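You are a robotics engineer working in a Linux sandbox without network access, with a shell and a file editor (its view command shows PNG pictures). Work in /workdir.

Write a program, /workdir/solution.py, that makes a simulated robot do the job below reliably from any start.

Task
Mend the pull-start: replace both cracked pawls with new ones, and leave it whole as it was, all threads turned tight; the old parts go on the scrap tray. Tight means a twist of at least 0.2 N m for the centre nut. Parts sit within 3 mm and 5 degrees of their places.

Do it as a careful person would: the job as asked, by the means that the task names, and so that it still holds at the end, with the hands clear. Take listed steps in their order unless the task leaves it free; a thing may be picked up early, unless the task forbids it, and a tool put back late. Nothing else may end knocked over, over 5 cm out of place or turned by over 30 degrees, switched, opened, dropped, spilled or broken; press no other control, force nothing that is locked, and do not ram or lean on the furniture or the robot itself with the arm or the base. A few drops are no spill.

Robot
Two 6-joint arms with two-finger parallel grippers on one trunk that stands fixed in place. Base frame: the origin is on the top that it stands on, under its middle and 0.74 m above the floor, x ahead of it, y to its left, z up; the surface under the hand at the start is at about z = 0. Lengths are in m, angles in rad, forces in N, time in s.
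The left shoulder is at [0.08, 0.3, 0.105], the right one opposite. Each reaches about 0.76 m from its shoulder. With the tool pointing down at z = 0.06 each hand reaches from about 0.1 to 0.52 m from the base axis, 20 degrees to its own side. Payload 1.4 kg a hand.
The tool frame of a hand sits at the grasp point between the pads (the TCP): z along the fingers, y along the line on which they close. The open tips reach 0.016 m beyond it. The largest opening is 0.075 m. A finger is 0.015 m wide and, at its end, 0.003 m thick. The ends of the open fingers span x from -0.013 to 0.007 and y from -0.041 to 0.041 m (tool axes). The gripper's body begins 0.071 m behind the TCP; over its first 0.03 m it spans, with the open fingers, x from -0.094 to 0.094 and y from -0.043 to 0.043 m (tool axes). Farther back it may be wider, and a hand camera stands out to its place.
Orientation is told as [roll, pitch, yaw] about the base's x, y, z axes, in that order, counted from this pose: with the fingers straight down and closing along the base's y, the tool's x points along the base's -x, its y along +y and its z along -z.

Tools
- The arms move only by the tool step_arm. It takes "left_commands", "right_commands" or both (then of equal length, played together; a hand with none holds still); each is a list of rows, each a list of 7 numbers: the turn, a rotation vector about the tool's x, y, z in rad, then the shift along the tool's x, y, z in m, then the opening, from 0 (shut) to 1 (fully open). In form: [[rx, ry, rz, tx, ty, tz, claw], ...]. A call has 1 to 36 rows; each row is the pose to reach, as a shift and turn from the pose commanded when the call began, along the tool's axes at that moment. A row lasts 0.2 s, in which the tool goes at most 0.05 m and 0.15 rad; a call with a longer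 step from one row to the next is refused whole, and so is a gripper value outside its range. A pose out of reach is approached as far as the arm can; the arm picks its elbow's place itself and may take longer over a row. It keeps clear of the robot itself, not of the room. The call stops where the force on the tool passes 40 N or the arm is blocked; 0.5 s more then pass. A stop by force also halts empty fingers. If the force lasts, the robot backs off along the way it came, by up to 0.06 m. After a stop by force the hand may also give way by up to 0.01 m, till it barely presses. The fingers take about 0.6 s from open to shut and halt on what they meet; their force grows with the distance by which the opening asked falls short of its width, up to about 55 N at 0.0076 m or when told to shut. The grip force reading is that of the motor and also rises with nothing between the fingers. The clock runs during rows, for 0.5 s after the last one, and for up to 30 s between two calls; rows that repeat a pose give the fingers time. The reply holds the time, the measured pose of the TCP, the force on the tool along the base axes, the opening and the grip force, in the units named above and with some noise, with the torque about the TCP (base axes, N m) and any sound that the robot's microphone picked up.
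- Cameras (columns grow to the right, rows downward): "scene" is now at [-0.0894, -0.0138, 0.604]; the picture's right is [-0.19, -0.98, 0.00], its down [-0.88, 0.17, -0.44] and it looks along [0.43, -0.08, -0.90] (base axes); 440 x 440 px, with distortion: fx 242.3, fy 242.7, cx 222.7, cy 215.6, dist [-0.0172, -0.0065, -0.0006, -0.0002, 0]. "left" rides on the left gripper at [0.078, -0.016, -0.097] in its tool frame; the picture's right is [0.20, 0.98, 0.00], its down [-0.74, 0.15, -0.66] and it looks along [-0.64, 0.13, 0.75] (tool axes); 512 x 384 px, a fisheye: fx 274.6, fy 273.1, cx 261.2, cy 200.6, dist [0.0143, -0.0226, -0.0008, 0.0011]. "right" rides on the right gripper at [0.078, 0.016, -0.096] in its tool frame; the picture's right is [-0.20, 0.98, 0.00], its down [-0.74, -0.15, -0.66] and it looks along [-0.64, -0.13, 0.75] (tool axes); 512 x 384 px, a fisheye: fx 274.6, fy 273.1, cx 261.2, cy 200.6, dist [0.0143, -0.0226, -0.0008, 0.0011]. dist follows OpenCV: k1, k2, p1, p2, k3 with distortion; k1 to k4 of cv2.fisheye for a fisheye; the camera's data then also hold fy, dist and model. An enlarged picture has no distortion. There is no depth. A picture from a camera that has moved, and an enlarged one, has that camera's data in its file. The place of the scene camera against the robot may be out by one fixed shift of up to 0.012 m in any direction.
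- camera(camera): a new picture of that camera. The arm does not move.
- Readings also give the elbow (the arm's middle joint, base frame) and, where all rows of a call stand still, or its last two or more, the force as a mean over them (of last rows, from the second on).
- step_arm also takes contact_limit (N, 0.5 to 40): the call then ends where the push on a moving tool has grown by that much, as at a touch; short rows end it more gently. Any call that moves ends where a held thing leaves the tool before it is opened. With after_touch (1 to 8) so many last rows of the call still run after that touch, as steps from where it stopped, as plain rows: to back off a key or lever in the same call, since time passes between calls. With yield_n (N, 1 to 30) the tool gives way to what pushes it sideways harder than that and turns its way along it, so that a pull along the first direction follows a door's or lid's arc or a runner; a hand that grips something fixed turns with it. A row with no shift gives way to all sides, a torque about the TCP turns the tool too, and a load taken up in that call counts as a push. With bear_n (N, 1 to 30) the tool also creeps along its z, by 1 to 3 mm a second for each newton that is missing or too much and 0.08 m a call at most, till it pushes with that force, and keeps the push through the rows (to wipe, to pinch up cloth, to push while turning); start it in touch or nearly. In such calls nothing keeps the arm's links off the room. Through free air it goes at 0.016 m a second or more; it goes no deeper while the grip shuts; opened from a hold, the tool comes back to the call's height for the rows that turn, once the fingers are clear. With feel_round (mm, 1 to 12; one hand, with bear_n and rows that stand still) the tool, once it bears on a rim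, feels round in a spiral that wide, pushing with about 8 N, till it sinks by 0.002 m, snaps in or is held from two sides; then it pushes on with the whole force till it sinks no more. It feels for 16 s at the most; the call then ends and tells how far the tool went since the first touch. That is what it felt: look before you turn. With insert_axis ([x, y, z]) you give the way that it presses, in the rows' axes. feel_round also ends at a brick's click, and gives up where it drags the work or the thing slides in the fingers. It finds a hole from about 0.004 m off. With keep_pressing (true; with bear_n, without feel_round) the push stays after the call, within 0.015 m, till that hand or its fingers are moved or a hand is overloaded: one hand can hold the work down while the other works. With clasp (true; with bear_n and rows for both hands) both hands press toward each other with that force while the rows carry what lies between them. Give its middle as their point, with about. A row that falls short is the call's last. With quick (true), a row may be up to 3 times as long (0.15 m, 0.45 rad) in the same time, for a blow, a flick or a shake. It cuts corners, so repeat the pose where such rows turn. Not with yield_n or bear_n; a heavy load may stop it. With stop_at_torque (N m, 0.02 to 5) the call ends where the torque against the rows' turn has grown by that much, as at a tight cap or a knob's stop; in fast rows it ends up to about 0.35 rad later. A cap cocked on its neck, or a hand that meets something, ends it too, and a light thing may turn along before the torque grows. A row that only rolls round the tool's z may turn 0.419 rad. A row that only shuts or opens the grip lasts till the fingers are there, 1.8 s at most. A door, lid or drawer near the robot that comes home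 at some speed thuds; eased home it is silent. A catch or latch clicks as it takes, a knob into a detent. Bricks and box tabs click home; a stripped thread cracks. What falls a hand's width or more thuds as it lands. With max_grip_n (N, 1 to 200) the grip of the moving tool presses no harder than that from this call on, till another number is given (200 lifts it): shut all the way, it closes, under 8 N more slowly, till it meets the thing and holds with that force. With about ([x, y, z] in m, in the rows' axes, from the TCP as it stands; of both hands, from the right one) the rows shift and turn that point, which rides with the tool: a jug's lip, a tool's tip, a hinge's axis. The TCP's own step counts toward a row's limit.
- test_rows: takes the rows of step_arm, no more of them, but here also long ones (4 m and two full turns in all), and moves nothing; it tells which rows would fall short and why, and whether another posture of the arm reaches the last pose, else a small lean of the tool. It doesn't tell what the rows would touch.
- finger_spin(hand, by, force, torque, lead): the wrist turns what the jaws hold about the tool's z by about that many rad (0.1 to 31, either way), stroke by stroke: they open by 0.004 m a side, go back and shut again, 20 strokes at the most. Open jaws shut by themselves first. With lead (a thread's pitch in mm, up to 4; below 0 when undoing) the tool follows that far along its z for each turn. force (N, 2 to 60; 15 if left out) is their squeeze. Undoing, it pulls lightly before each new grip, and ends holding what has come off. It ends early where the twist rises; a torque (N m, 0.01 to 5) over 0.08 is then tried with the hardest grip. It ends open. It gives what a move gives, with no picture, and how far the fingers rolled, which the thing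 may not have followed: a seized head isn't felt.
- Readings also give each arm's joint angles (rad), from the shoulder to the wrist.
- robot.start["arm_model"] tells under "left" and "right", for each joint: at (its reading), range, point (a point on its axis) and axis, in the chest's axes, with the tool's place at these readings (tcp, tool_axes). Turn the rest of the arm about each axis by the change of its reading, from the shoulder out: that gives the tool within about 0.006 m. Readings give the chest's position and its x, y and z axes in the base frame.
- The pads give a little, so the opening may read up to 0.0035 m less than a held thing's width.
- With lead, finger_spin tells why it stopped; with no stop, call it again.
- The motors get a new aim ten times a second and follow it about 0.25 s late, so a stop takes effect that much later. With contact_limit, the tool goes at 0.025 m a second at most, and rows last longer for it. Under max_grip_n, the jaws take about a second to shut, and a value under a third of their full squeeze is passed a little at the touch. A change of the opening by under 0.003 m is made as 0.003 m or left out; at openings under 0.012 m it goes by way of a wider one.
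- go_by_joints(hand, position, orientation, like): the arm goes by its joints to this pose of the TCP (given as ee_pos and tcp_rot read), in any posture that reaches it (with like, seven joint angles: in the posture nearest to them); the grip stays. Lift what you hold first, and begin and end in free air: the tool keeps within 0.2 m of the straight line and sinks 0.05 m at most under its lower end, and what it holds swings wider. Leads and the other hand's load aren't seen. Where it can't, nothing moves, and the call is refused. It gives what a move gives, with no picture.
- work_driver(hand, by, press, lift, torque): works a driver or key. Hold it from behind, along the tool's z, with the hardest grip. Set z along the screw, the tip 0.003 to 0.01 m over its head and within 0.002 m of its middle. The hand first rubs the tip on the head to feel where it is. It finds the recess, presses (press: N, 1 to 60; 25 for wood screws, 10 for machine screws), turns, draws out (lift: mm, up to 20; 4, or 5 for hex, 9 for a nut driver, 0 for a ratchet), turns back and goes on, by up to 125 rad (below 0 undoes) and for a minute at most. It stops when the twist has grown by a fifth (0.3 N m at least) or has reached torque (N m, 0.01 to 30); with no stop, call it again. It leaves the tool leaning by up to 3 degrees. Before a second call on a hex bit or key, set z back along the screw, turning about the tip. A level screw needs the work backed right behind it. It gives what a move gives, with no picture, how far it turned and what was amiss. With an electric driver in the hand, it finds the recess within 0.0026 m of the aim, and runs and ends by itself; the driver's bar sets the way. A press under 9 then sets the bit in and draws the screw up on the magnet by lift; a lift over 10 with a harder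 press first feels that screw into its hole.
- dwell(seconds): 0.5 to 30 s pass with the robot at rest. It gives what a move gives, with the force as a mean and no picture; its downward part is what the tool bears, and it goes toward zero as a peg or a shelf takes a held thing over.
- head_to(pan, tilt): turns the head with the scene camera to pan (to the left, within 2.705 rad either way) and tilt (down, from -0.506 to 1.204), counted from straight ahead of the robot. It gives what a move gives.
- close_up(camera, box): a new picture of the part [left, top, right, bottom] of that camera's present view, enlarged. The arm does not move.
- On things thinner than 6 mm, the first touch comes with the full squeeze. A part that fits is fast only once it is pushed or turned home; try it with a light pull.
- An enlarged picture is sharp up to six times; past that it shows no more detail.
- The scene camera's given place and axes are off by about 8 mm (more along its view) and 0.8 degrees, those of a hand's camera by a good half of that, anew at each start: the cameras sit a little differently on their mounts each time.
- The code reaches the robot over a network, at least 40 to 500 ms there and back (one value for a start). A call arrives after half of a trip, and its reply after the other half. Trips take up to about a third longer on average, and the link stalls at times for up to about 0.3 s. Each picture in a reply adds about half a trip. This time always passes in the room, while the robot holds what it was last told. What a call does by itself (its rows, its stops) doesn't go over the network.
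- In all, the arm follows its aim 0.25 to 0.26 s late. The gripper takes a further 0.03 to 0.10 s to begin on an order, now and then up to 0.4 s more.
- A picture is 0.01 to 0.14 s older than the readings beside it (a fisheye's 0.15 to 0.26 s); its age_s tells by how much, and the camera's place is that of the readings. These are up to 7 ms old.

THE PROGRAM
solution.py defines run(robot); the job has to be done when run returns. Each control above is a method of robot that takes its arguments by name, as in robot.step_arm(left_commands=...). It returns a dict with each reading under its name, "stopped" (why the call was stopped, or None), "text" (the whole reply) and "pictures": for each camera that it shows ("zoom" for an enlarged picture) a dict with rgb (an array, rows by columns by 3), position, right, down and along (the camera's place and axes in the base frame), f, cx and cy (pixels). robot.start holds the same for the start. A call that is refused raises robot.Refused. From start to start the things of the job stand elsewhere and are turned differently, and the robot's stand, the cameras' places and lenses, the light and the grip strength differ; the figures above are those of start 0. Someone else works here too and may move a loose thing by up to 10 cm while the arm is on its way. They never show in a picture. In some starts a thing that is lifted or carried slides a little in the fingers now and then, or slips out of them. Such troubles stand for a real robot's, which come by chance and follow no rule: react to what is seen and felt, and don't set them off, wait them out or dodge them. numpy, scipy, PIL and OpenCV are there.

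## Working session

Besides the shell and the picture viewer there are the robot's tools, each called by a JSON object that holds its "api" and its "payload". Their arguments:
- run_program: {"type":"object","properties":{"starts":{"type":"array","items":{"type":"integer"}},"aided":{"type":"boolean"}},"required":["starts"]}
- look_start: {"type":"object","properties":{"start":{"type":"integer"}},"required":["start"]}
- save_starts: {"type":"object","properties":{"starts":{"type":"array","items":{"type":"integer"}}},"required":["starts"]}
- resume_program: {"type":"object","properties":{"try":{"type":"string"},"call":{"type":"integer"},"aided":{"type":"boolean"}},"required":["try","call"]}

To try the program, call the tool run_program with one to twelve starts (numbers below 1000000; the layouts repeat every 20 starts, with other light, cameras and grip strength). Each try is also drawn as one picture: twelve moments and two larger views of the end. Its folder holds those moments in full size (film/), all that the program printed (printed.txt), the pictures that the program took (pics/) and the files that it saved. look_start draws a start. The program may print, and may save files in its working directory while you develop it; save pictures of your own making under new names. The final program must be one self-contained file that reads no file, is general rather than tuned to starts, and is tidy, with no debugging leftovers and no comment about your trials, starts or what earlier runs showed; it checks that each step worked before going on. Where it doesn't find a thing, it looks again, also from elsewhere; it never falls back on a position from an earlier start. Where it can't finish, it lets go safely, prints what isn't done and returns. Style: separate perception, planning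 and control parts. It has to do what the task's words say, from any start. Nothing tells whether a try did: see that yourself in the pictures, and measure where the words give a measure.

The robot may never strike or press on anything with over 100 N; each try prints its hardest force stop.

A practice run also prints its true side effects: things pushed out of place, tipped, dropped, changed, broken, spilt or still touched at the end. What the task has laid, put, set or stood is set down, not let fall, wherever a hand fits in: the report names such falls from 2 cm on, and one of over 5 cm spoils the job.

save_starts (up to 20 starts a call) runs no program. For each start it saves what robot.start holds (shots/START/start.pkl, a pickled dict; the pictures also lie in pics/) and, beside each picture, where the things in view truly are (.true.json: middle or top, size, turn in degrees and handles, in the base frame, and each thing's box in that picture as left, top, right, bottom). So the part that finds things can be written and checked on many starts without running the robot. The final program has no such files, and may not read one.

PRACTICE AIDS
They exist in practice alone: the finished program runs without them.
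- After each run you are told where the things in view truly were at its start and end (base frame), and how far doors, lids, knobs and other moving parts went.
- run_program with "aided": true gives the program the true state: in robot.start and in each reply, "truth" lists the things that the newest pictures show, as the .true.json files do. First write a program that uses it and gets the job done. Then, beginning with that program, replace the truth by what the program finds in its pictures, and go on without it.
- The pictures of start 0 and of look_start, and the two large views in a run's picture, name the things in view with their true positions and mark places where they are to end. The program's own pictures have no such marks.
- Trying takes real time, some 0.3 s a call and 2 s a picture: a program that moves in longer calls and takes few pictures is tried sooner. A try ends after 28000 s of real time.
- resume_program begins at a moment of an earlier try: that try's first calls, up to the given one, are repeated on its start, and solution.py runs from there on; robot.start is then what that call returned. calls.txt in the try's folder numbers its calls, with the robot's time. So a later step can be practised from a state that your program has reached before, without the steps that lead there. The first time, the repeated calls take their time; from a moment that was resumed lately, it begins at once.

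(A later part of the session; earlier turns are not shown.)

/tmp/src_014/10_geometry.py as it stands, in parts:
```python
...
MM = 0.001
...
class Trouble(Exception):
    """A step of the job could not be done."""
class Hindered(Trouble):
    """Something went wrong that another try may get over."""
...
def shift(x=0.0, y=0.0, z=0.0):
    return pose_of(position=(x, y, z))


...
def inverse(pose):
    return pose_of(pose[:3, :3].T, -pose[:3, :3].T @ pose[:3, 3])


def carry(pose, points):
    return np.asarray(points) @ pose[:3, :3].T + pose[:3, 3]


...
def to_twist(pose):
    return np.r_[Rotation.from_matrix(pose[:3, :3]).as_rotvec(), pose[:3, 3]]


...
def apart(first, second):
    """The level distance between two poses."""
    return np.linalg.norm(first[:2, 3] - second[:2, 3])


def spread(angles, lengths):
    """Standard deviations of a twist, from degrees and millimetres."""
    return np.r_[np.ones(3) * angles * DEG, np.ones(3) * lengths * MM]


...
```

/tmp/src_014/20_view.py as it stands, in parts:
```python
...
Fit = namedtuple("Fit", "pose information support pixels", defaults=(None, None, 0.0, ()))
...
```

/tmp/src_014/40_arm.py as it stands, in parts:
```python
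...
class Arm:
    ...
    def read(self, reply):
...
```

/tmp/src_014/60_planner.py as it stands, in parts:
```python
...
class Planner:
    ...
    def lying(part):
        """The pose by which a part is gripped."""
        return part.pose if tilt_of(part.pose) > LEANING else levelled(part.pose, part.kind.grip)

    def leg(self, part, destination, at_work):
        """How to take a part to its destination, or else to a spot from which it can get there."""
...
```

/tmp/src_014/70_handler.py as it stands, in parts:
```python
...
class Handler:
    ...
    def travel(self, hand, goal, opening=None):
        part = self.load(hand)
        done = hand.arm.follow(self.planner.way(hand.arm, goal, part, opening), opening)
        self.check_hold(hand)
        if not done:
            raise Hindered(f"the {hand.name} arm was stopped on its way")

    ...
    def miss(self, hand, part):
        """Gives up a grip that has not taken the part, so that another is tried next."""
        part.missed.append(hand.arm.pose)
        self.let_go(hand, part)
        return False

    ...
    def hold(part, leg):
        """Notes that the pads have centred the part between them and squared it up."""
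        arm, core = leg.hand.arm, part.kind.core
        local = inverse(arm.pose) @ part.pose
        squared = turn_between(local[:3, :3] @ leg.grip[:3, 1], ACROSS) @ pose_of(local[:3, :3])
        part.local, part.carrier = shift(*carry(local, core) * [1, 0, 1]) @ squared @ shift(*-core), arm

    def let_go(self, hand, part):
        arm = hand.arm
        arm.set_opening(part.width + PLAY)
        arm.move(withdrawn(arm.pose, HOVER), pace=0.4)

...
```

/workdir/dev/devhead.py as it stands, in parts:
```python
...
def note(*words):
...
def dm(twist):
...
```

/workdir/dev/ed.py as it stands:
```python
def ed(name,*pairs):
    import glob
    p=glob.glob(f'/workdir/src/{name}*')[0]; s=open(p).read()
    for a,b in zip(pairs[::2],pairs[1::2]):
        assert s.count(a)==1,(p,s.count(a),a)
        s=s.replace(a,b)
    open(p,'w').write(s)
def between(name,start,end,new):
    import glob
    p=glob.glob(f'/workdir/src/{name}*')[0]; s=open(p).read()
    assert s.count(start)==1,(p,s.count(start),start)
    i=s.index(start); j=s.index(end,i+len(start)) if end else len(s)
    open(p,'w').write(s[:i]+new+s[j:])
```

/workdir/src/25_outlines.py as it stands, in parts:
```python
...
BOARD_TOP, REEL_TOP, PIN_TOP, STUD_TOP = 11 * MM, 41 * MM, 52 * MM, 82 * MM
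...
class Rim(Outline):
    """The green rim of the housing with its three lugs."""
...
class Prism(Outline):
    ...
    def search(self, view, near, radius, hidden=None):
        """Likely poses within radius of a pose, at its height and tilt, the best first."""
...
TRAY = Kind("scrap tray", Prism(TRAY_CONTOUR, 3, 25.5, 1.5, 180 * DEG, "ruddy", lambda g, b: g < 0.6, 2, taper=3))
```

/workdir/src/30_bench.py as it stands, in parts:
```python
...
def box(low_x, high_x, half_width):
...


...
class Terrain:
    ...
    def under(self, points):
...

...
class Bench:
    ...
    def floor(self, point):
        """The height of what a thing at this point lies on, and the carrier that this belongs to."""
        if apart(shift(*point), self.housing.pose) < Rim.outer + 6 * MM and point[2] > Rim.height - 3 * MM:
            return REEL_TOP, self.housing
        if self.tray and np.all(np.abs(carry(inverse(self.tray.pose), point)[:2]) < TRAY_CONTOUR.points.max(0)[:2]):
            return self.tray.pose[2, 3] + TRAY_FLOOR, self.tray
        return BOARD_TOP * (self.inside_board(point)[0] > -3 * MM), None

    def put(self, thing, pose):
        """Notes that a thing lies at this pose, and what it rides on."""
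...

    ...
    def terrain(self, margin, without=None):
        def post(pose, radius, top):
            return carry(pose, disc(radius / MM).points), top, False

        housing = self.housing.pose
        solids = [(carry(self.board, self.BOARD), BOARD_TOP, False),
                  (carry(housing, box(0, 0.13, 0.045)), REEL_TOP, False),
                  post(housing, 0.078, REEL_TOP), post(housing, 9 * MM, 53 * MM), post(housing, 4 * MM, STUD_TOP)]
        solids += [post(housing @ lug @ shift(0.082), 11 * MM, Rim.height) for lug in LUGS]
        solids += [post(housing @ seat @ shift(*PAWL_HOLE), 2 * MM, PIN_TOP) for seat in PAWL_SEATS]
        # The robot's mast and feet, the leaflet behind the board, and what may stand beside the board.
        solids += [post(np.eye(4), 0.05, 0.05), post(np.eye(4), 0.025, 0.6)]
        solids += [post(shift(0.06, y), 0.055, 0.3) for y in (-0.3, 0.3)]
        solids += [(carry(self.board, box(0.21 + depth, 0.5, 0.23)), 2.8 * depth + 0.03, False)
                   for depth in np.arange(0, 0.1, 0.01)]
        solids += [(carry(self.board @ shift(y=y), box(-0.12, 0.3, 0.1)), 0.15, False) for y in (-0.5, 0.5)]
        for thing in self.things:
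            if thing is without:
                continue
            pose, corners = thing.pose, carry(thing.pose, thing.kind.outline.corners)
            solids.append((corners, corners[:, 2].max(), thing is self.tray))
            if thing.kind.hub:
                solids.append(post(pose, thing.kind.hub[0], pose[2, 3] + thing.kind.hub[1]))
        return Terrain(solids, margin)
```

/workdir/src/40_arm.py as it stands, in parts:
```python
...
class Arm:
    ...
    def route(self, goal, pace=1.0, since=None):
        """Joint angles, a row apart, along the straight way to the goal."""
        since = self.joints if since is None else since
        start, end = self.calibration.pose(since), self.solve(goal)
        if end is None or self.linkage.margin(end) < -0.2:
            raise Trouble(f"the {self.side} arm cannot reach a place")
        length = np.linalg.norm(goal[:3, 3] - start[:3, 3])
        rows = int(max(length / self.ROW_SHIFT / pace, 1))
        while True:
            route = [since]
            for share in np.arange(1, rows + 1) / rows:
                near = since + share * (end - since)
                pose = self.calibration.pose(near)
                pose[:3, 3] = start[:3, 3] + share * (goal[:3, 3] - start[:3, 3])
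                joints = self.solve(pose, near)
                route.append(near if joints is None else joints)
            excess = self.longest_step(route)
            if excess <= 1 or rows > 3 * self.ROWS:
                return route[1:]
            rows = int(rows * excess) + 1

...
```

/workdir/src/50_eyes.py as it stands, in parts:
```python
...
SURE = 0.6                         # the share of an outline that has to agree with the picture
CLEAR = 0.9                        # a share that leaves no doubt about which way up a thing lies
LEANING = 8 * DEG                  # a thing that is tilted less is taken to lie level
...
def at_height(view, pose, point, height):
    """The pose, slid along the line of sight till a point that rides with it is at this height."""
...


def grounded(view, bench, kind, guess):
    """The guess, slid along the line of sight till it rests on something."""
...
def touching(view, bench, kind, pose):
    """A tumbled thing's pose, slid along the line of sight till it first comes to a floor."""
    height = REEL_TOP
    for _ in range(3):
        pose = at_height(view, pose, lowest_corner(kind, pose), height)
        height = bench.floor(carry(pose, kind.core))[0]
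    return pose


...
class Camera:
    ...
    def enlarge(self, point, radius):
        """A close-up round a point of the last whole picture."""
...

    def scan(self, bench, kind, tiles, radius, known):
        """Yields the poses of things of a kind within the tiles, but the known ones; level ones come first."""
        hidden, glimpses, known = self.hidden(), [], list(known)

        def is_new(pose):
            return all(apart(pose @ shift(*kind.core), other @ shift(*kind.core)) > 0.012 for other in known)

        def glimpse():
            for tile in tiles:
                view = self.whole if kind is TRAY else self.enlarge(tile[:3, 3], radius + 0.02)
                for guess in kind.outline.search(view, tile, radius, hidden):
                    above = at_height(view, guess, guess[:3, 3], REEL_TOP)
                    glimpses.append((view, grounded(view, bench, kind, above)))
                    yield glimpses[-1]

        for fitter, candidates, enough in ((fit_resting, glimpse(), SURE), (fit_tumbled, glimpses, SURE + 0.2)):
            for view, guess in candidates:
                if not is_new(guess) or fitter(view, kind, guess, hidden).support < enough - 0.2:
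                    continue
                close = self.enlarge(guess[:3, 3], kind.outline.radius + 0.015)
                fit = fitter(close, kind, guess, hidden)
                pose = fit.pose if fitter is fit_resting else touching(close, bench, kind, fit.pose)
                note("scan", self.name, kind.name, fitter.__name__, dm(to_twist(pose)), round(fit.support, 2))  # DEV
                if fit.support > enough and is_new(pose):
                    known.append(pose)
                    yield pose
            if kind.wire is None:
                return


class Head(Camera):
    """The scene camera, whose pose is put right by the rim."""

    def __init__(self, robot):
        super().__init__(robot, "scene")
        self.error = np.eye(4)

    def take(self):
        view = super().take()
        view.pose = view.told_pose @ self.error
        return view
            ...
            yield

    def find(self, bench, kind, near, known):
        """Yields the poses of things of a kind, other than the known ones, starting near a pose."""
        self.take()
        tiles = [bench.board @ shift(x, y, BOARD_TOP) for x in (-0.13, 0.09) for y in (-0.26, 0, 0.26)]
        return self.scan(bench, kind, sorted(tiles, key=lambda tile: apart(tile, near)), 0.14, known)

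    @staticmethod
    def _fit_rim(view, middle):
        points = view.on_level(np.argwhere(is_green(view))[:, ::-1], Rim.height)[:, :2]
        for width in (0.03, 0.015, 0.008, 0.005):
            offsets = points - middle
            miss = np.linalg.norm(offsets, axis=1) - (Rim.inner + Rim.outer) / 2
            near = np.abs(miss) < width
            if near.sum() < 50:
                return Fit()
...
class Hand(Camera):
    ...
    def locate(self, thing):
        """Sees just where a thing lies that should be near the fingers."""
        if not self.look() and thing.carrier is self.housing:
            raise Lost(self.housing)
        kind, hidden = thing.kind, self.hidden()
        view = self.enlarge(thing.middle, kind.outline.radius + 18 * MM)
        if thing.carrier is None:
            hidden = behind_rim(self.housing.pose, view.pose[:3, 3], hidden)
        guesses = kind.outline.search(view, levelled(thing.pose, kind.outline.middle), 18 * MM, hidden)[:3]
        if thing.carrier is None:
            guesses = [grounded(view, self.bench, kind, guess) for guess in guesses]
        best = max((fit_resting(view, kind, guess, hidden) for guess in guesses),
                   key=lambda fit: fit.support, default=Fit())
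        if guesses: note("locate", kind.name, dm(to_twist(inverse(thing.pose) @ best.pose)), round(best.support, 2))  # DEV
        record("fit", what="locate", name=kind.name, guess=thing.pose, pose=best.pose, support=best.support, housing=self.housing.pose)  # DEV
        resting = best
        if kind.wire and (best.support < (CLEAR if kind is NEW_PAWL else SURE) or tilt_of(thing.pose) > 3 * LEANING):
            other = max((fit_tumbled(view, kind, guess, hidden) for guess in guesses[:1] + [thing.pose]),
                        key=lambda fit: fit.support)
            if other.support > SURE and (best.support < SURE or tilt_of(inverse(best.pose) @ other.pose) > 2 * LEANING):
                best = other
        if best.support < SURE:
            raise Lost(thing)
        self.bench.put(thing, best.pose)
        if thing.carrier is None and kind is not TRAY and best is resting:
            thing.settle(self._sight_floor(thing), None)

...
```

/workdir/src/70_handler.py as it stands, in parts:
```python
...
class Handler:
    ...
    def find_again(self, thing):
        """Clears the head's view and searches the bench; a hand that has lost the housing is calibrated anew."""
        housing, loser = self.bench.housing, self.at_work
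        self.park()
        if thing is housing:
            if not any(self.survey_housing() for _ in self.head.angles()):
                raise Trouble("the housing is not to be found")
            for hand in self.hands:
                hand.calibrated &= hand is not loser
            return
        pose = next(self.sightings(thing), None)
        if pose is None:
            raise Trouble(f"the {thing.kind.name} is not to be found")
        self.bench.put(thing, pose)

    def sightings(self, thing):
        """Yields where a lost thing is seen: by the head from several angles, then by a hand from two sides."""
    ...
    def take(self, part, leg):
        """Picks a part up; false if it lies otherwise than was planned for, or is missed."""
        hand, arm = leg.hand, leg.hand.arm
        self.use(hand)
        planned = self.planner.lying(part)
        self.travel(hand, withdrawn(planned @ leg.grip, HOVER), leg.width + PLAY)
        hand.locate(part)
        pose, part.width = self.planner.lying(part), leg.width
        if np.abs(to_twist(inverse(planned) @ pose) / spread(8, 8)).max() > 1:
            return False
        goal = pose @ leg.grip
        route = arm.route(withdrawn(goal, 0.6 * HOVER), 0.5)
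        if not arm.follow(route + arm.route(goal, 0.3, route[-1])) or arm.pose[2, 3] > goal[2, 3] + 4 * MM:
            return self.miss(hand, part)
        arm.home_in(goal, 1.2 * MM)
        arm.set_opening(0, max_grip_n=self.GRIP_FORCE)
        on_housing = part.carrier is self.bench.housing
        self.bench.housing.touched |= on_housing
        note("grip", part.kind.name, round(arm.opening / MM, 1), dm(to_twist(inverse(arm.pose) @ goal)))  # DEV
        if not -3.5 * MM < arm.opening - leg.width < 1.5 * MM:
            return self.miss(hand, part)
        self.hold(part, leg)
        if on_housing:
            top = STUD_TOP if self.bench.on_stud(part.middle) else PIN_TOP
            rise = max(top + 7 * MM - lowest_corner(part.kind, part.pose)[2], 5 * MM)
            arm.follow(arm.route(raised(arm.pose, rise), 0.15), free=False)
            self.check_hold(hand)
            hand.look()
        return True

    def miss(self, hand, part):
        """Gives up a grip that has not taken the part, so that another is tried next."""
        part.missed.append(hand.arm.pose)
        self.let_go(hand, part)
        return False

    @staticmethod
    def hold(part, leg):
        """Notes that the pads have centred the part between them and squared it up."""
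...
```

View /tmp/a.png

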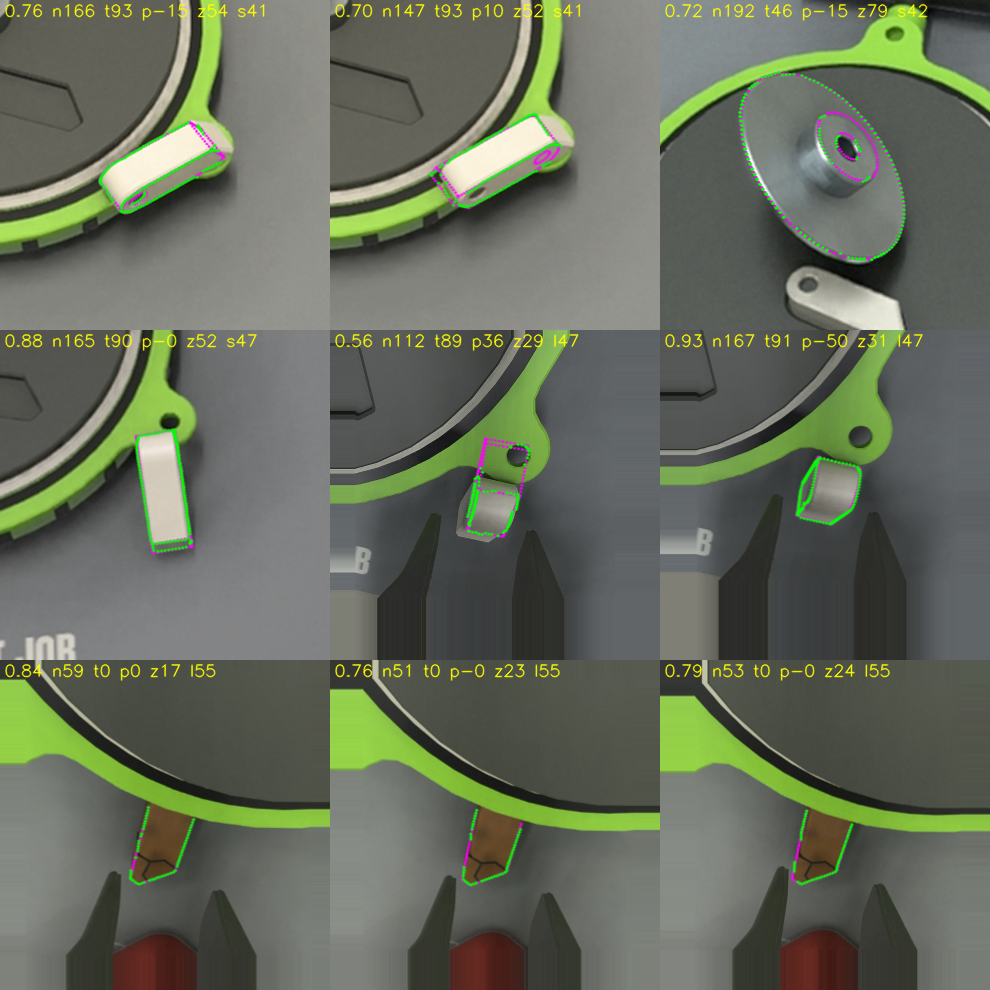

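```bash
cd /workdir; cat > /tmp/e.py <<'E'
exec(open('/workdir/dev/ed.py').read())
between('50','    def scan(self','class Head(','''    def scan(self, bench, kind, tiles, radius, known):
        """Yields the poses of things of a kind within the tiles, but the known ones.

        Those that lie level come first, then the tumbled ones in the order of their likeness.
        """
        hidden, terrain, glimpses, known = self.hidden(), bench.terrain(2 * MM), [], list(known)

        def is_new(pose):
            core = pose @ shift(*kind.core)
            return (all(apart(core, other @ shift(*kind.core)) > 0.012 for other in known)
                    and terrain.under(core[None, :3, 3]) < 0.1)

        def examine(fitter, view, guess):
            if not is_new(guess) or fitter(view, kind, guess, hidden).support < 0.7 * SURE:
                return Fit()
            close = self.enlarge(guess[:3, 3], kind.outline.radius + 0.02)
            fit = fitter(close, kind, guess, hidden)
            note("scan", self.name, kind.name, fitter.__name__, dm(to_twist(fit.pose)), round(fit.support, 2))  # DEV
            return fit if fitter is fit_resting else fit._replace(pose=touching(close, bench, kind, fit.pose))

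        def resting():
            for tile in tiles:
                view = self.whole if kind is TRAY else self.enlarge(tile[:3, 3], radius + 0.02)
                for guess in kind.outline.search(view, tile, radius, hidden):
                    above = at_height(view, guess, guess[:3, 3], REEL_TOP)
                    glimpses.append((view, grounded(view, bench, kind, above)))
                    yield examine(fit_resting, *glimpses[-1])

        def tumbled():
            fits = []
            for glimpse in glimpses if kind.wire else []:
                fits.append(examine(fit_tumbled, *glimpse))
                if fits[-1].support > CLEAR:
                    yield fits.pop()
            yield from sorted(fits, key=lambda fit: -fit.support)

        for fits, enough in ((resting(), SURE), (tumbled(), SURE_TUMBLED)):
            for fit in fits:
                if fit.support > enough and is_new(fit.pose):
                    known.append(fit.pose)
                    yield fit.pose


''')
ed('50','''CLEAR = 0.9  ''','''SURE_TUMBLED = 0.7                 # the same where the thing may lie in any attitude
CLEAR = 0.9  ''',
'if other.support > SURE and (best','if other.support > SURE_TUMBLED and (best',
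'    height = REEL_TOP\n    for _ in range(3):','    height = Rim.height\n    for _ in range(3):')
ed('30','''        if apart(shift(*point), self.housing.pose) < Rim.outer + 6 * MM and point[2] > Rim.height - 3 * MM:
            return REEL_TOP, self.housing
''','''        from_axis = apart(shift(*point), self.housing.pose)
        if from_axis < Rim.outer + 7 * MM and point[2] > Rim.height - 3 * MM:
            return REEL_TOP if from_axis < Rim.inner else Rim.height, self.housing
''','''                  (carry(housing, box(0, 0.13, 0.045)), REEL_TOP, False),
                  post(housing, 0.078, REEL_TOP), post''','''                  (carry(housing, box(0, 0.13, 0.045)), REEL_TOP, False), post(housing, 0.078, Rim.height + MM),
                  post(housing, Rim.inner, REEL_TOP), post''')
ed('40','''raise Trouble(f"the {self.side} arm cannot reach a place")''','''raise Hindered(f"the {self.side} arm cannot reach a place")''')
ed('70','''        self.bench.put(thing, pose)

    def sightings''','''        if apart(pose, thing.pose) > 0.02:
            thing.missed = []
        self.bench.put(thing, pose)

    def sightings''',
'''        planned = self.planner.lying(part)
        self.travel(hand,''','''        planned = self.planner.lying(part)
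        part.missed.append(planned @ leg.grip)         # stands against this grip unless it comes off
        self.travel(hand,''',
'''        if np.abs(to_twist(inverse(planned) @ pose) / spread(8, 8)).max() > 1:
            return False
''','''        if np.abs(to_twist(inverse(planned) @ pose) / spread(8, 8)).max() > 1:
            del part.missed[-1]
            return False
''',
'''            return self.miss(hand, part)
        arm.home_in''','''            self.let_go(hand, part)
            return False
        arm.home_in''',
'''            return self.miss(hand, part)
        self.hold(part, leg)
''','''            self.let_go(hand, part)
            return False
        part.missed = []
        self.hold(part, leg)
''')
between('70','    def miss(self','    @staticmethod','')
E
python3 /tmp/e.py; cat dev/mock.py | head -120
```

```text
"""Kinematic stand-in: no pictures, no contact.  Checks planning, row limits and control flow."""
exec(open('/workdir/dev/env.py').read())
import json
class Refused(Exception): pass
class Mock:
    Refused=Refused
    def __init__(s,n):
        s.start=pickle.load(open(f'/workdir/shots/{n}/start.pkl','rb')); s.T=json.load(open(glob.glob(f'/workdir/shots/{n}/pics/*scene*.true.json')[0]))
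        s.T=s.T if isinstance(s.T,list) else s.T['things']
        s.arms={k:Arm(Fake(s.start),k) for k in ('left','right')}; s.q={k:a.joints.copy() for k,a in s.arms.items()}; s.w={k:0.075 for k in s.q}; s.t=0; s.low=9; s.job=None; s.strokes=0; s.worst=(9,None)
    def step_arm(s,quick=False,stop_at_torque=None,max_grip_n=None,**cmd):
        (key,rows),=cmd.items(); side=key.split('_')[0]; L=s.arms[side].linkage; p0=L.pose(s.q[side]); prev=p0; stopped=None
        assert 1<=len(rows)<=36
        b=s.job.bench
        for r in rows:
            p=p0@from_twist(np.array(r[:6])); d=to_twist(inverse(prev)@p); k=3 if quick else 1
            if np.linalg.norm(d[:3])>0.15*k or np.linalg.norm(d[3:])>0.05*k or not 0<=r[6]<=1: raise Refused(f'row {dm(d)}')
            q=L.solve(p,s.q[side]); assert q is not None and L.margin(q)>-1e-3,(q,); s.q[side]=q; prev=p; s.t+=0.2
        s.t+=0.8; w=rows[-1][6]*0.075
        tool=s.job.arms[side=='right'].calibration.pose(s.q[side]); M=0
        if b:
            tip=carry(tool,(0,0,TIP))
            for th in b.things:
                if th.kind.width and np.linalg.norm(carry(th.pose,th.kind.core)-tip)<0.007 or th.carrier is s.job.arms[side=='right']: w=max(w,th.width-0.001)
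            if abs(apart(shift(*tip),b.housing.pose)-0.0833)<0.003 and abs(tip[2]-0.0206)<0.003: w=max(w,0.0205)
            if s.job.handler and s.job.handler.helper: s.strokes+=1; M=max(0,s.strokes-25)*0.05
        s.w[side]=w; out=dict(time_s=s.t,stopped=stopped,text='')
        for k in s.q:
            p=s.arms[k].linkage.pose(s.q[k]); out[k+'_ee_pos']=p[:3,3]; out[k+'_tcp_rot']=Rotation.from_matrix((p@POINTING_DOWN)[:3,:3]).as_euler('xyz')
            out[k+'_joint angles']=np.insert(s.q[k],2,0); out[k+'_grip_width']=s.w[k]; out[k+'_ft_force']=np.zeros(3); out[k+'_moment']=np.array([0,0,M])
        return out
def truth(s,name): return [flat(t['centre'][0],t['centre'][1],t['foot_top_z'][0],t['yaw']*DEG) if not t['tilt'] else s.job.bench.resting(NEW_PAWL,np.array(t['centre'])+[0.0015,0,0],t['yaw']*DEG) for t in s.T if name in t['name']]
Head.find_housing=lambda s: flat(*truth(M,'centre nut')[0][:2,3],0)
Head.find=lambda s,bench,kind,near,known: iter(truth(M,'tray' if kind is TRAY else 'white'))
Hand.look=lambda s: True
Hand.find_fingers=lambda *a: True
Hand.take=Hand.enlarge=lambda *a: None
def _loc(s,t): s.bench.put(t,t.pose)
Hand.locate=_loc
Hand.measure_held=lambda s,p: True
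NutTurner.measure=lambda s: None
NutTurner.comes_off=lambda s: s.nut.pose[2,3]>0.0795
_init=Job.__init__
def init(s,r): _init(s,r); M.job=s
Job.__init__=init
_ai=Arm.__init__
def ai(s,*a): _ai(s,*a); s.lead*=0.05
Arm.__init__=ai
dump=lambda r:None
if sys.argv[1]=='chaos':
    sys.argv.pop(1); exec(open('/workdir/exp/chaos.py').read()); _find=Head.find; R2=np.random.default_rng(1)
    def find(s,bench,kind,near,known):
        if M.job.handler is None: return _find(s,bench,kind,near,known)
        p=near@turned_about(kind.core,ALONG*np.pi/2*R2.choice([1,-1]) if kind is NEW_PAWL else ACROSS*(0 if kind is OLD_PAWL else 0.35 if kind is RETAINER else 0.7))
        c=lowest_corner(kind,p); return iter([raised(p,bench.floor(c)[0]-c[2])])
    Head.find=find
    _so=Arm.set_opening
    def so(s,o,**k):
        _so(s,o,**k)
        if sys._getframe(1).f_code.co_name=='travel': s.opening=o
    Arm.set_opening=so
for n in map(int,sys.argv[1:]):
    M=Mock(n); LOG.clear(); globals().get('DROPS',{}).clear(); t=time.process_time(); R=Counting(M); run(R)
    print(n,'sim',round(M.t),'calls',R.calls,'cpu',round(time.process_time()-t),' '.join(''.join(w[0] for w in e['text'].split()[1:2])+e['text'].split('[')[0].split()[-3][0].upper()+e['text'].split('[')[0].split()[-2]+('' if 'True' in e['text'] else '~') for e in LOG if e['kind']=='note' and e['text'].startswith('leg')))
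    if len(sys.argv)==2: print('\n'.join(e['text'] for e in LOG if e['kind']=='note' and not e['text'].startswith(('   home','roll','   lower'))))
```

```bash
cd /workdir; timeout 550 python3 dev/mock.py 2 7 15 2>&1 | tail -8; python3 dev/build.py
```

```text
Both pawls are replaced and the nut is tight.
2 sim 683 calls 246 cpu 21 wL0.27 rL0.3 cL0.21 cL0.16 nL0.26 nL0.21 rL0.3 wL0.27 nL0.23
Both pawls are replaced and the nut is tight.
7 sim 708 calls 255 cpu 21 wL0.26 rL0.29 cL0.18 cL0.15 nR0.26~ nL0.18 nL0.27 rL0.29 wL0.26 nL0.23
Both pawls are replaced and the nut is tight.
15 sim 678 calls 245 cpu 19 wL0.26 rL0.29 cL0.22 cL0.15 nL0.18 nL0.28 rL0.29 wL0.26 nL0.23
2352 lines
```

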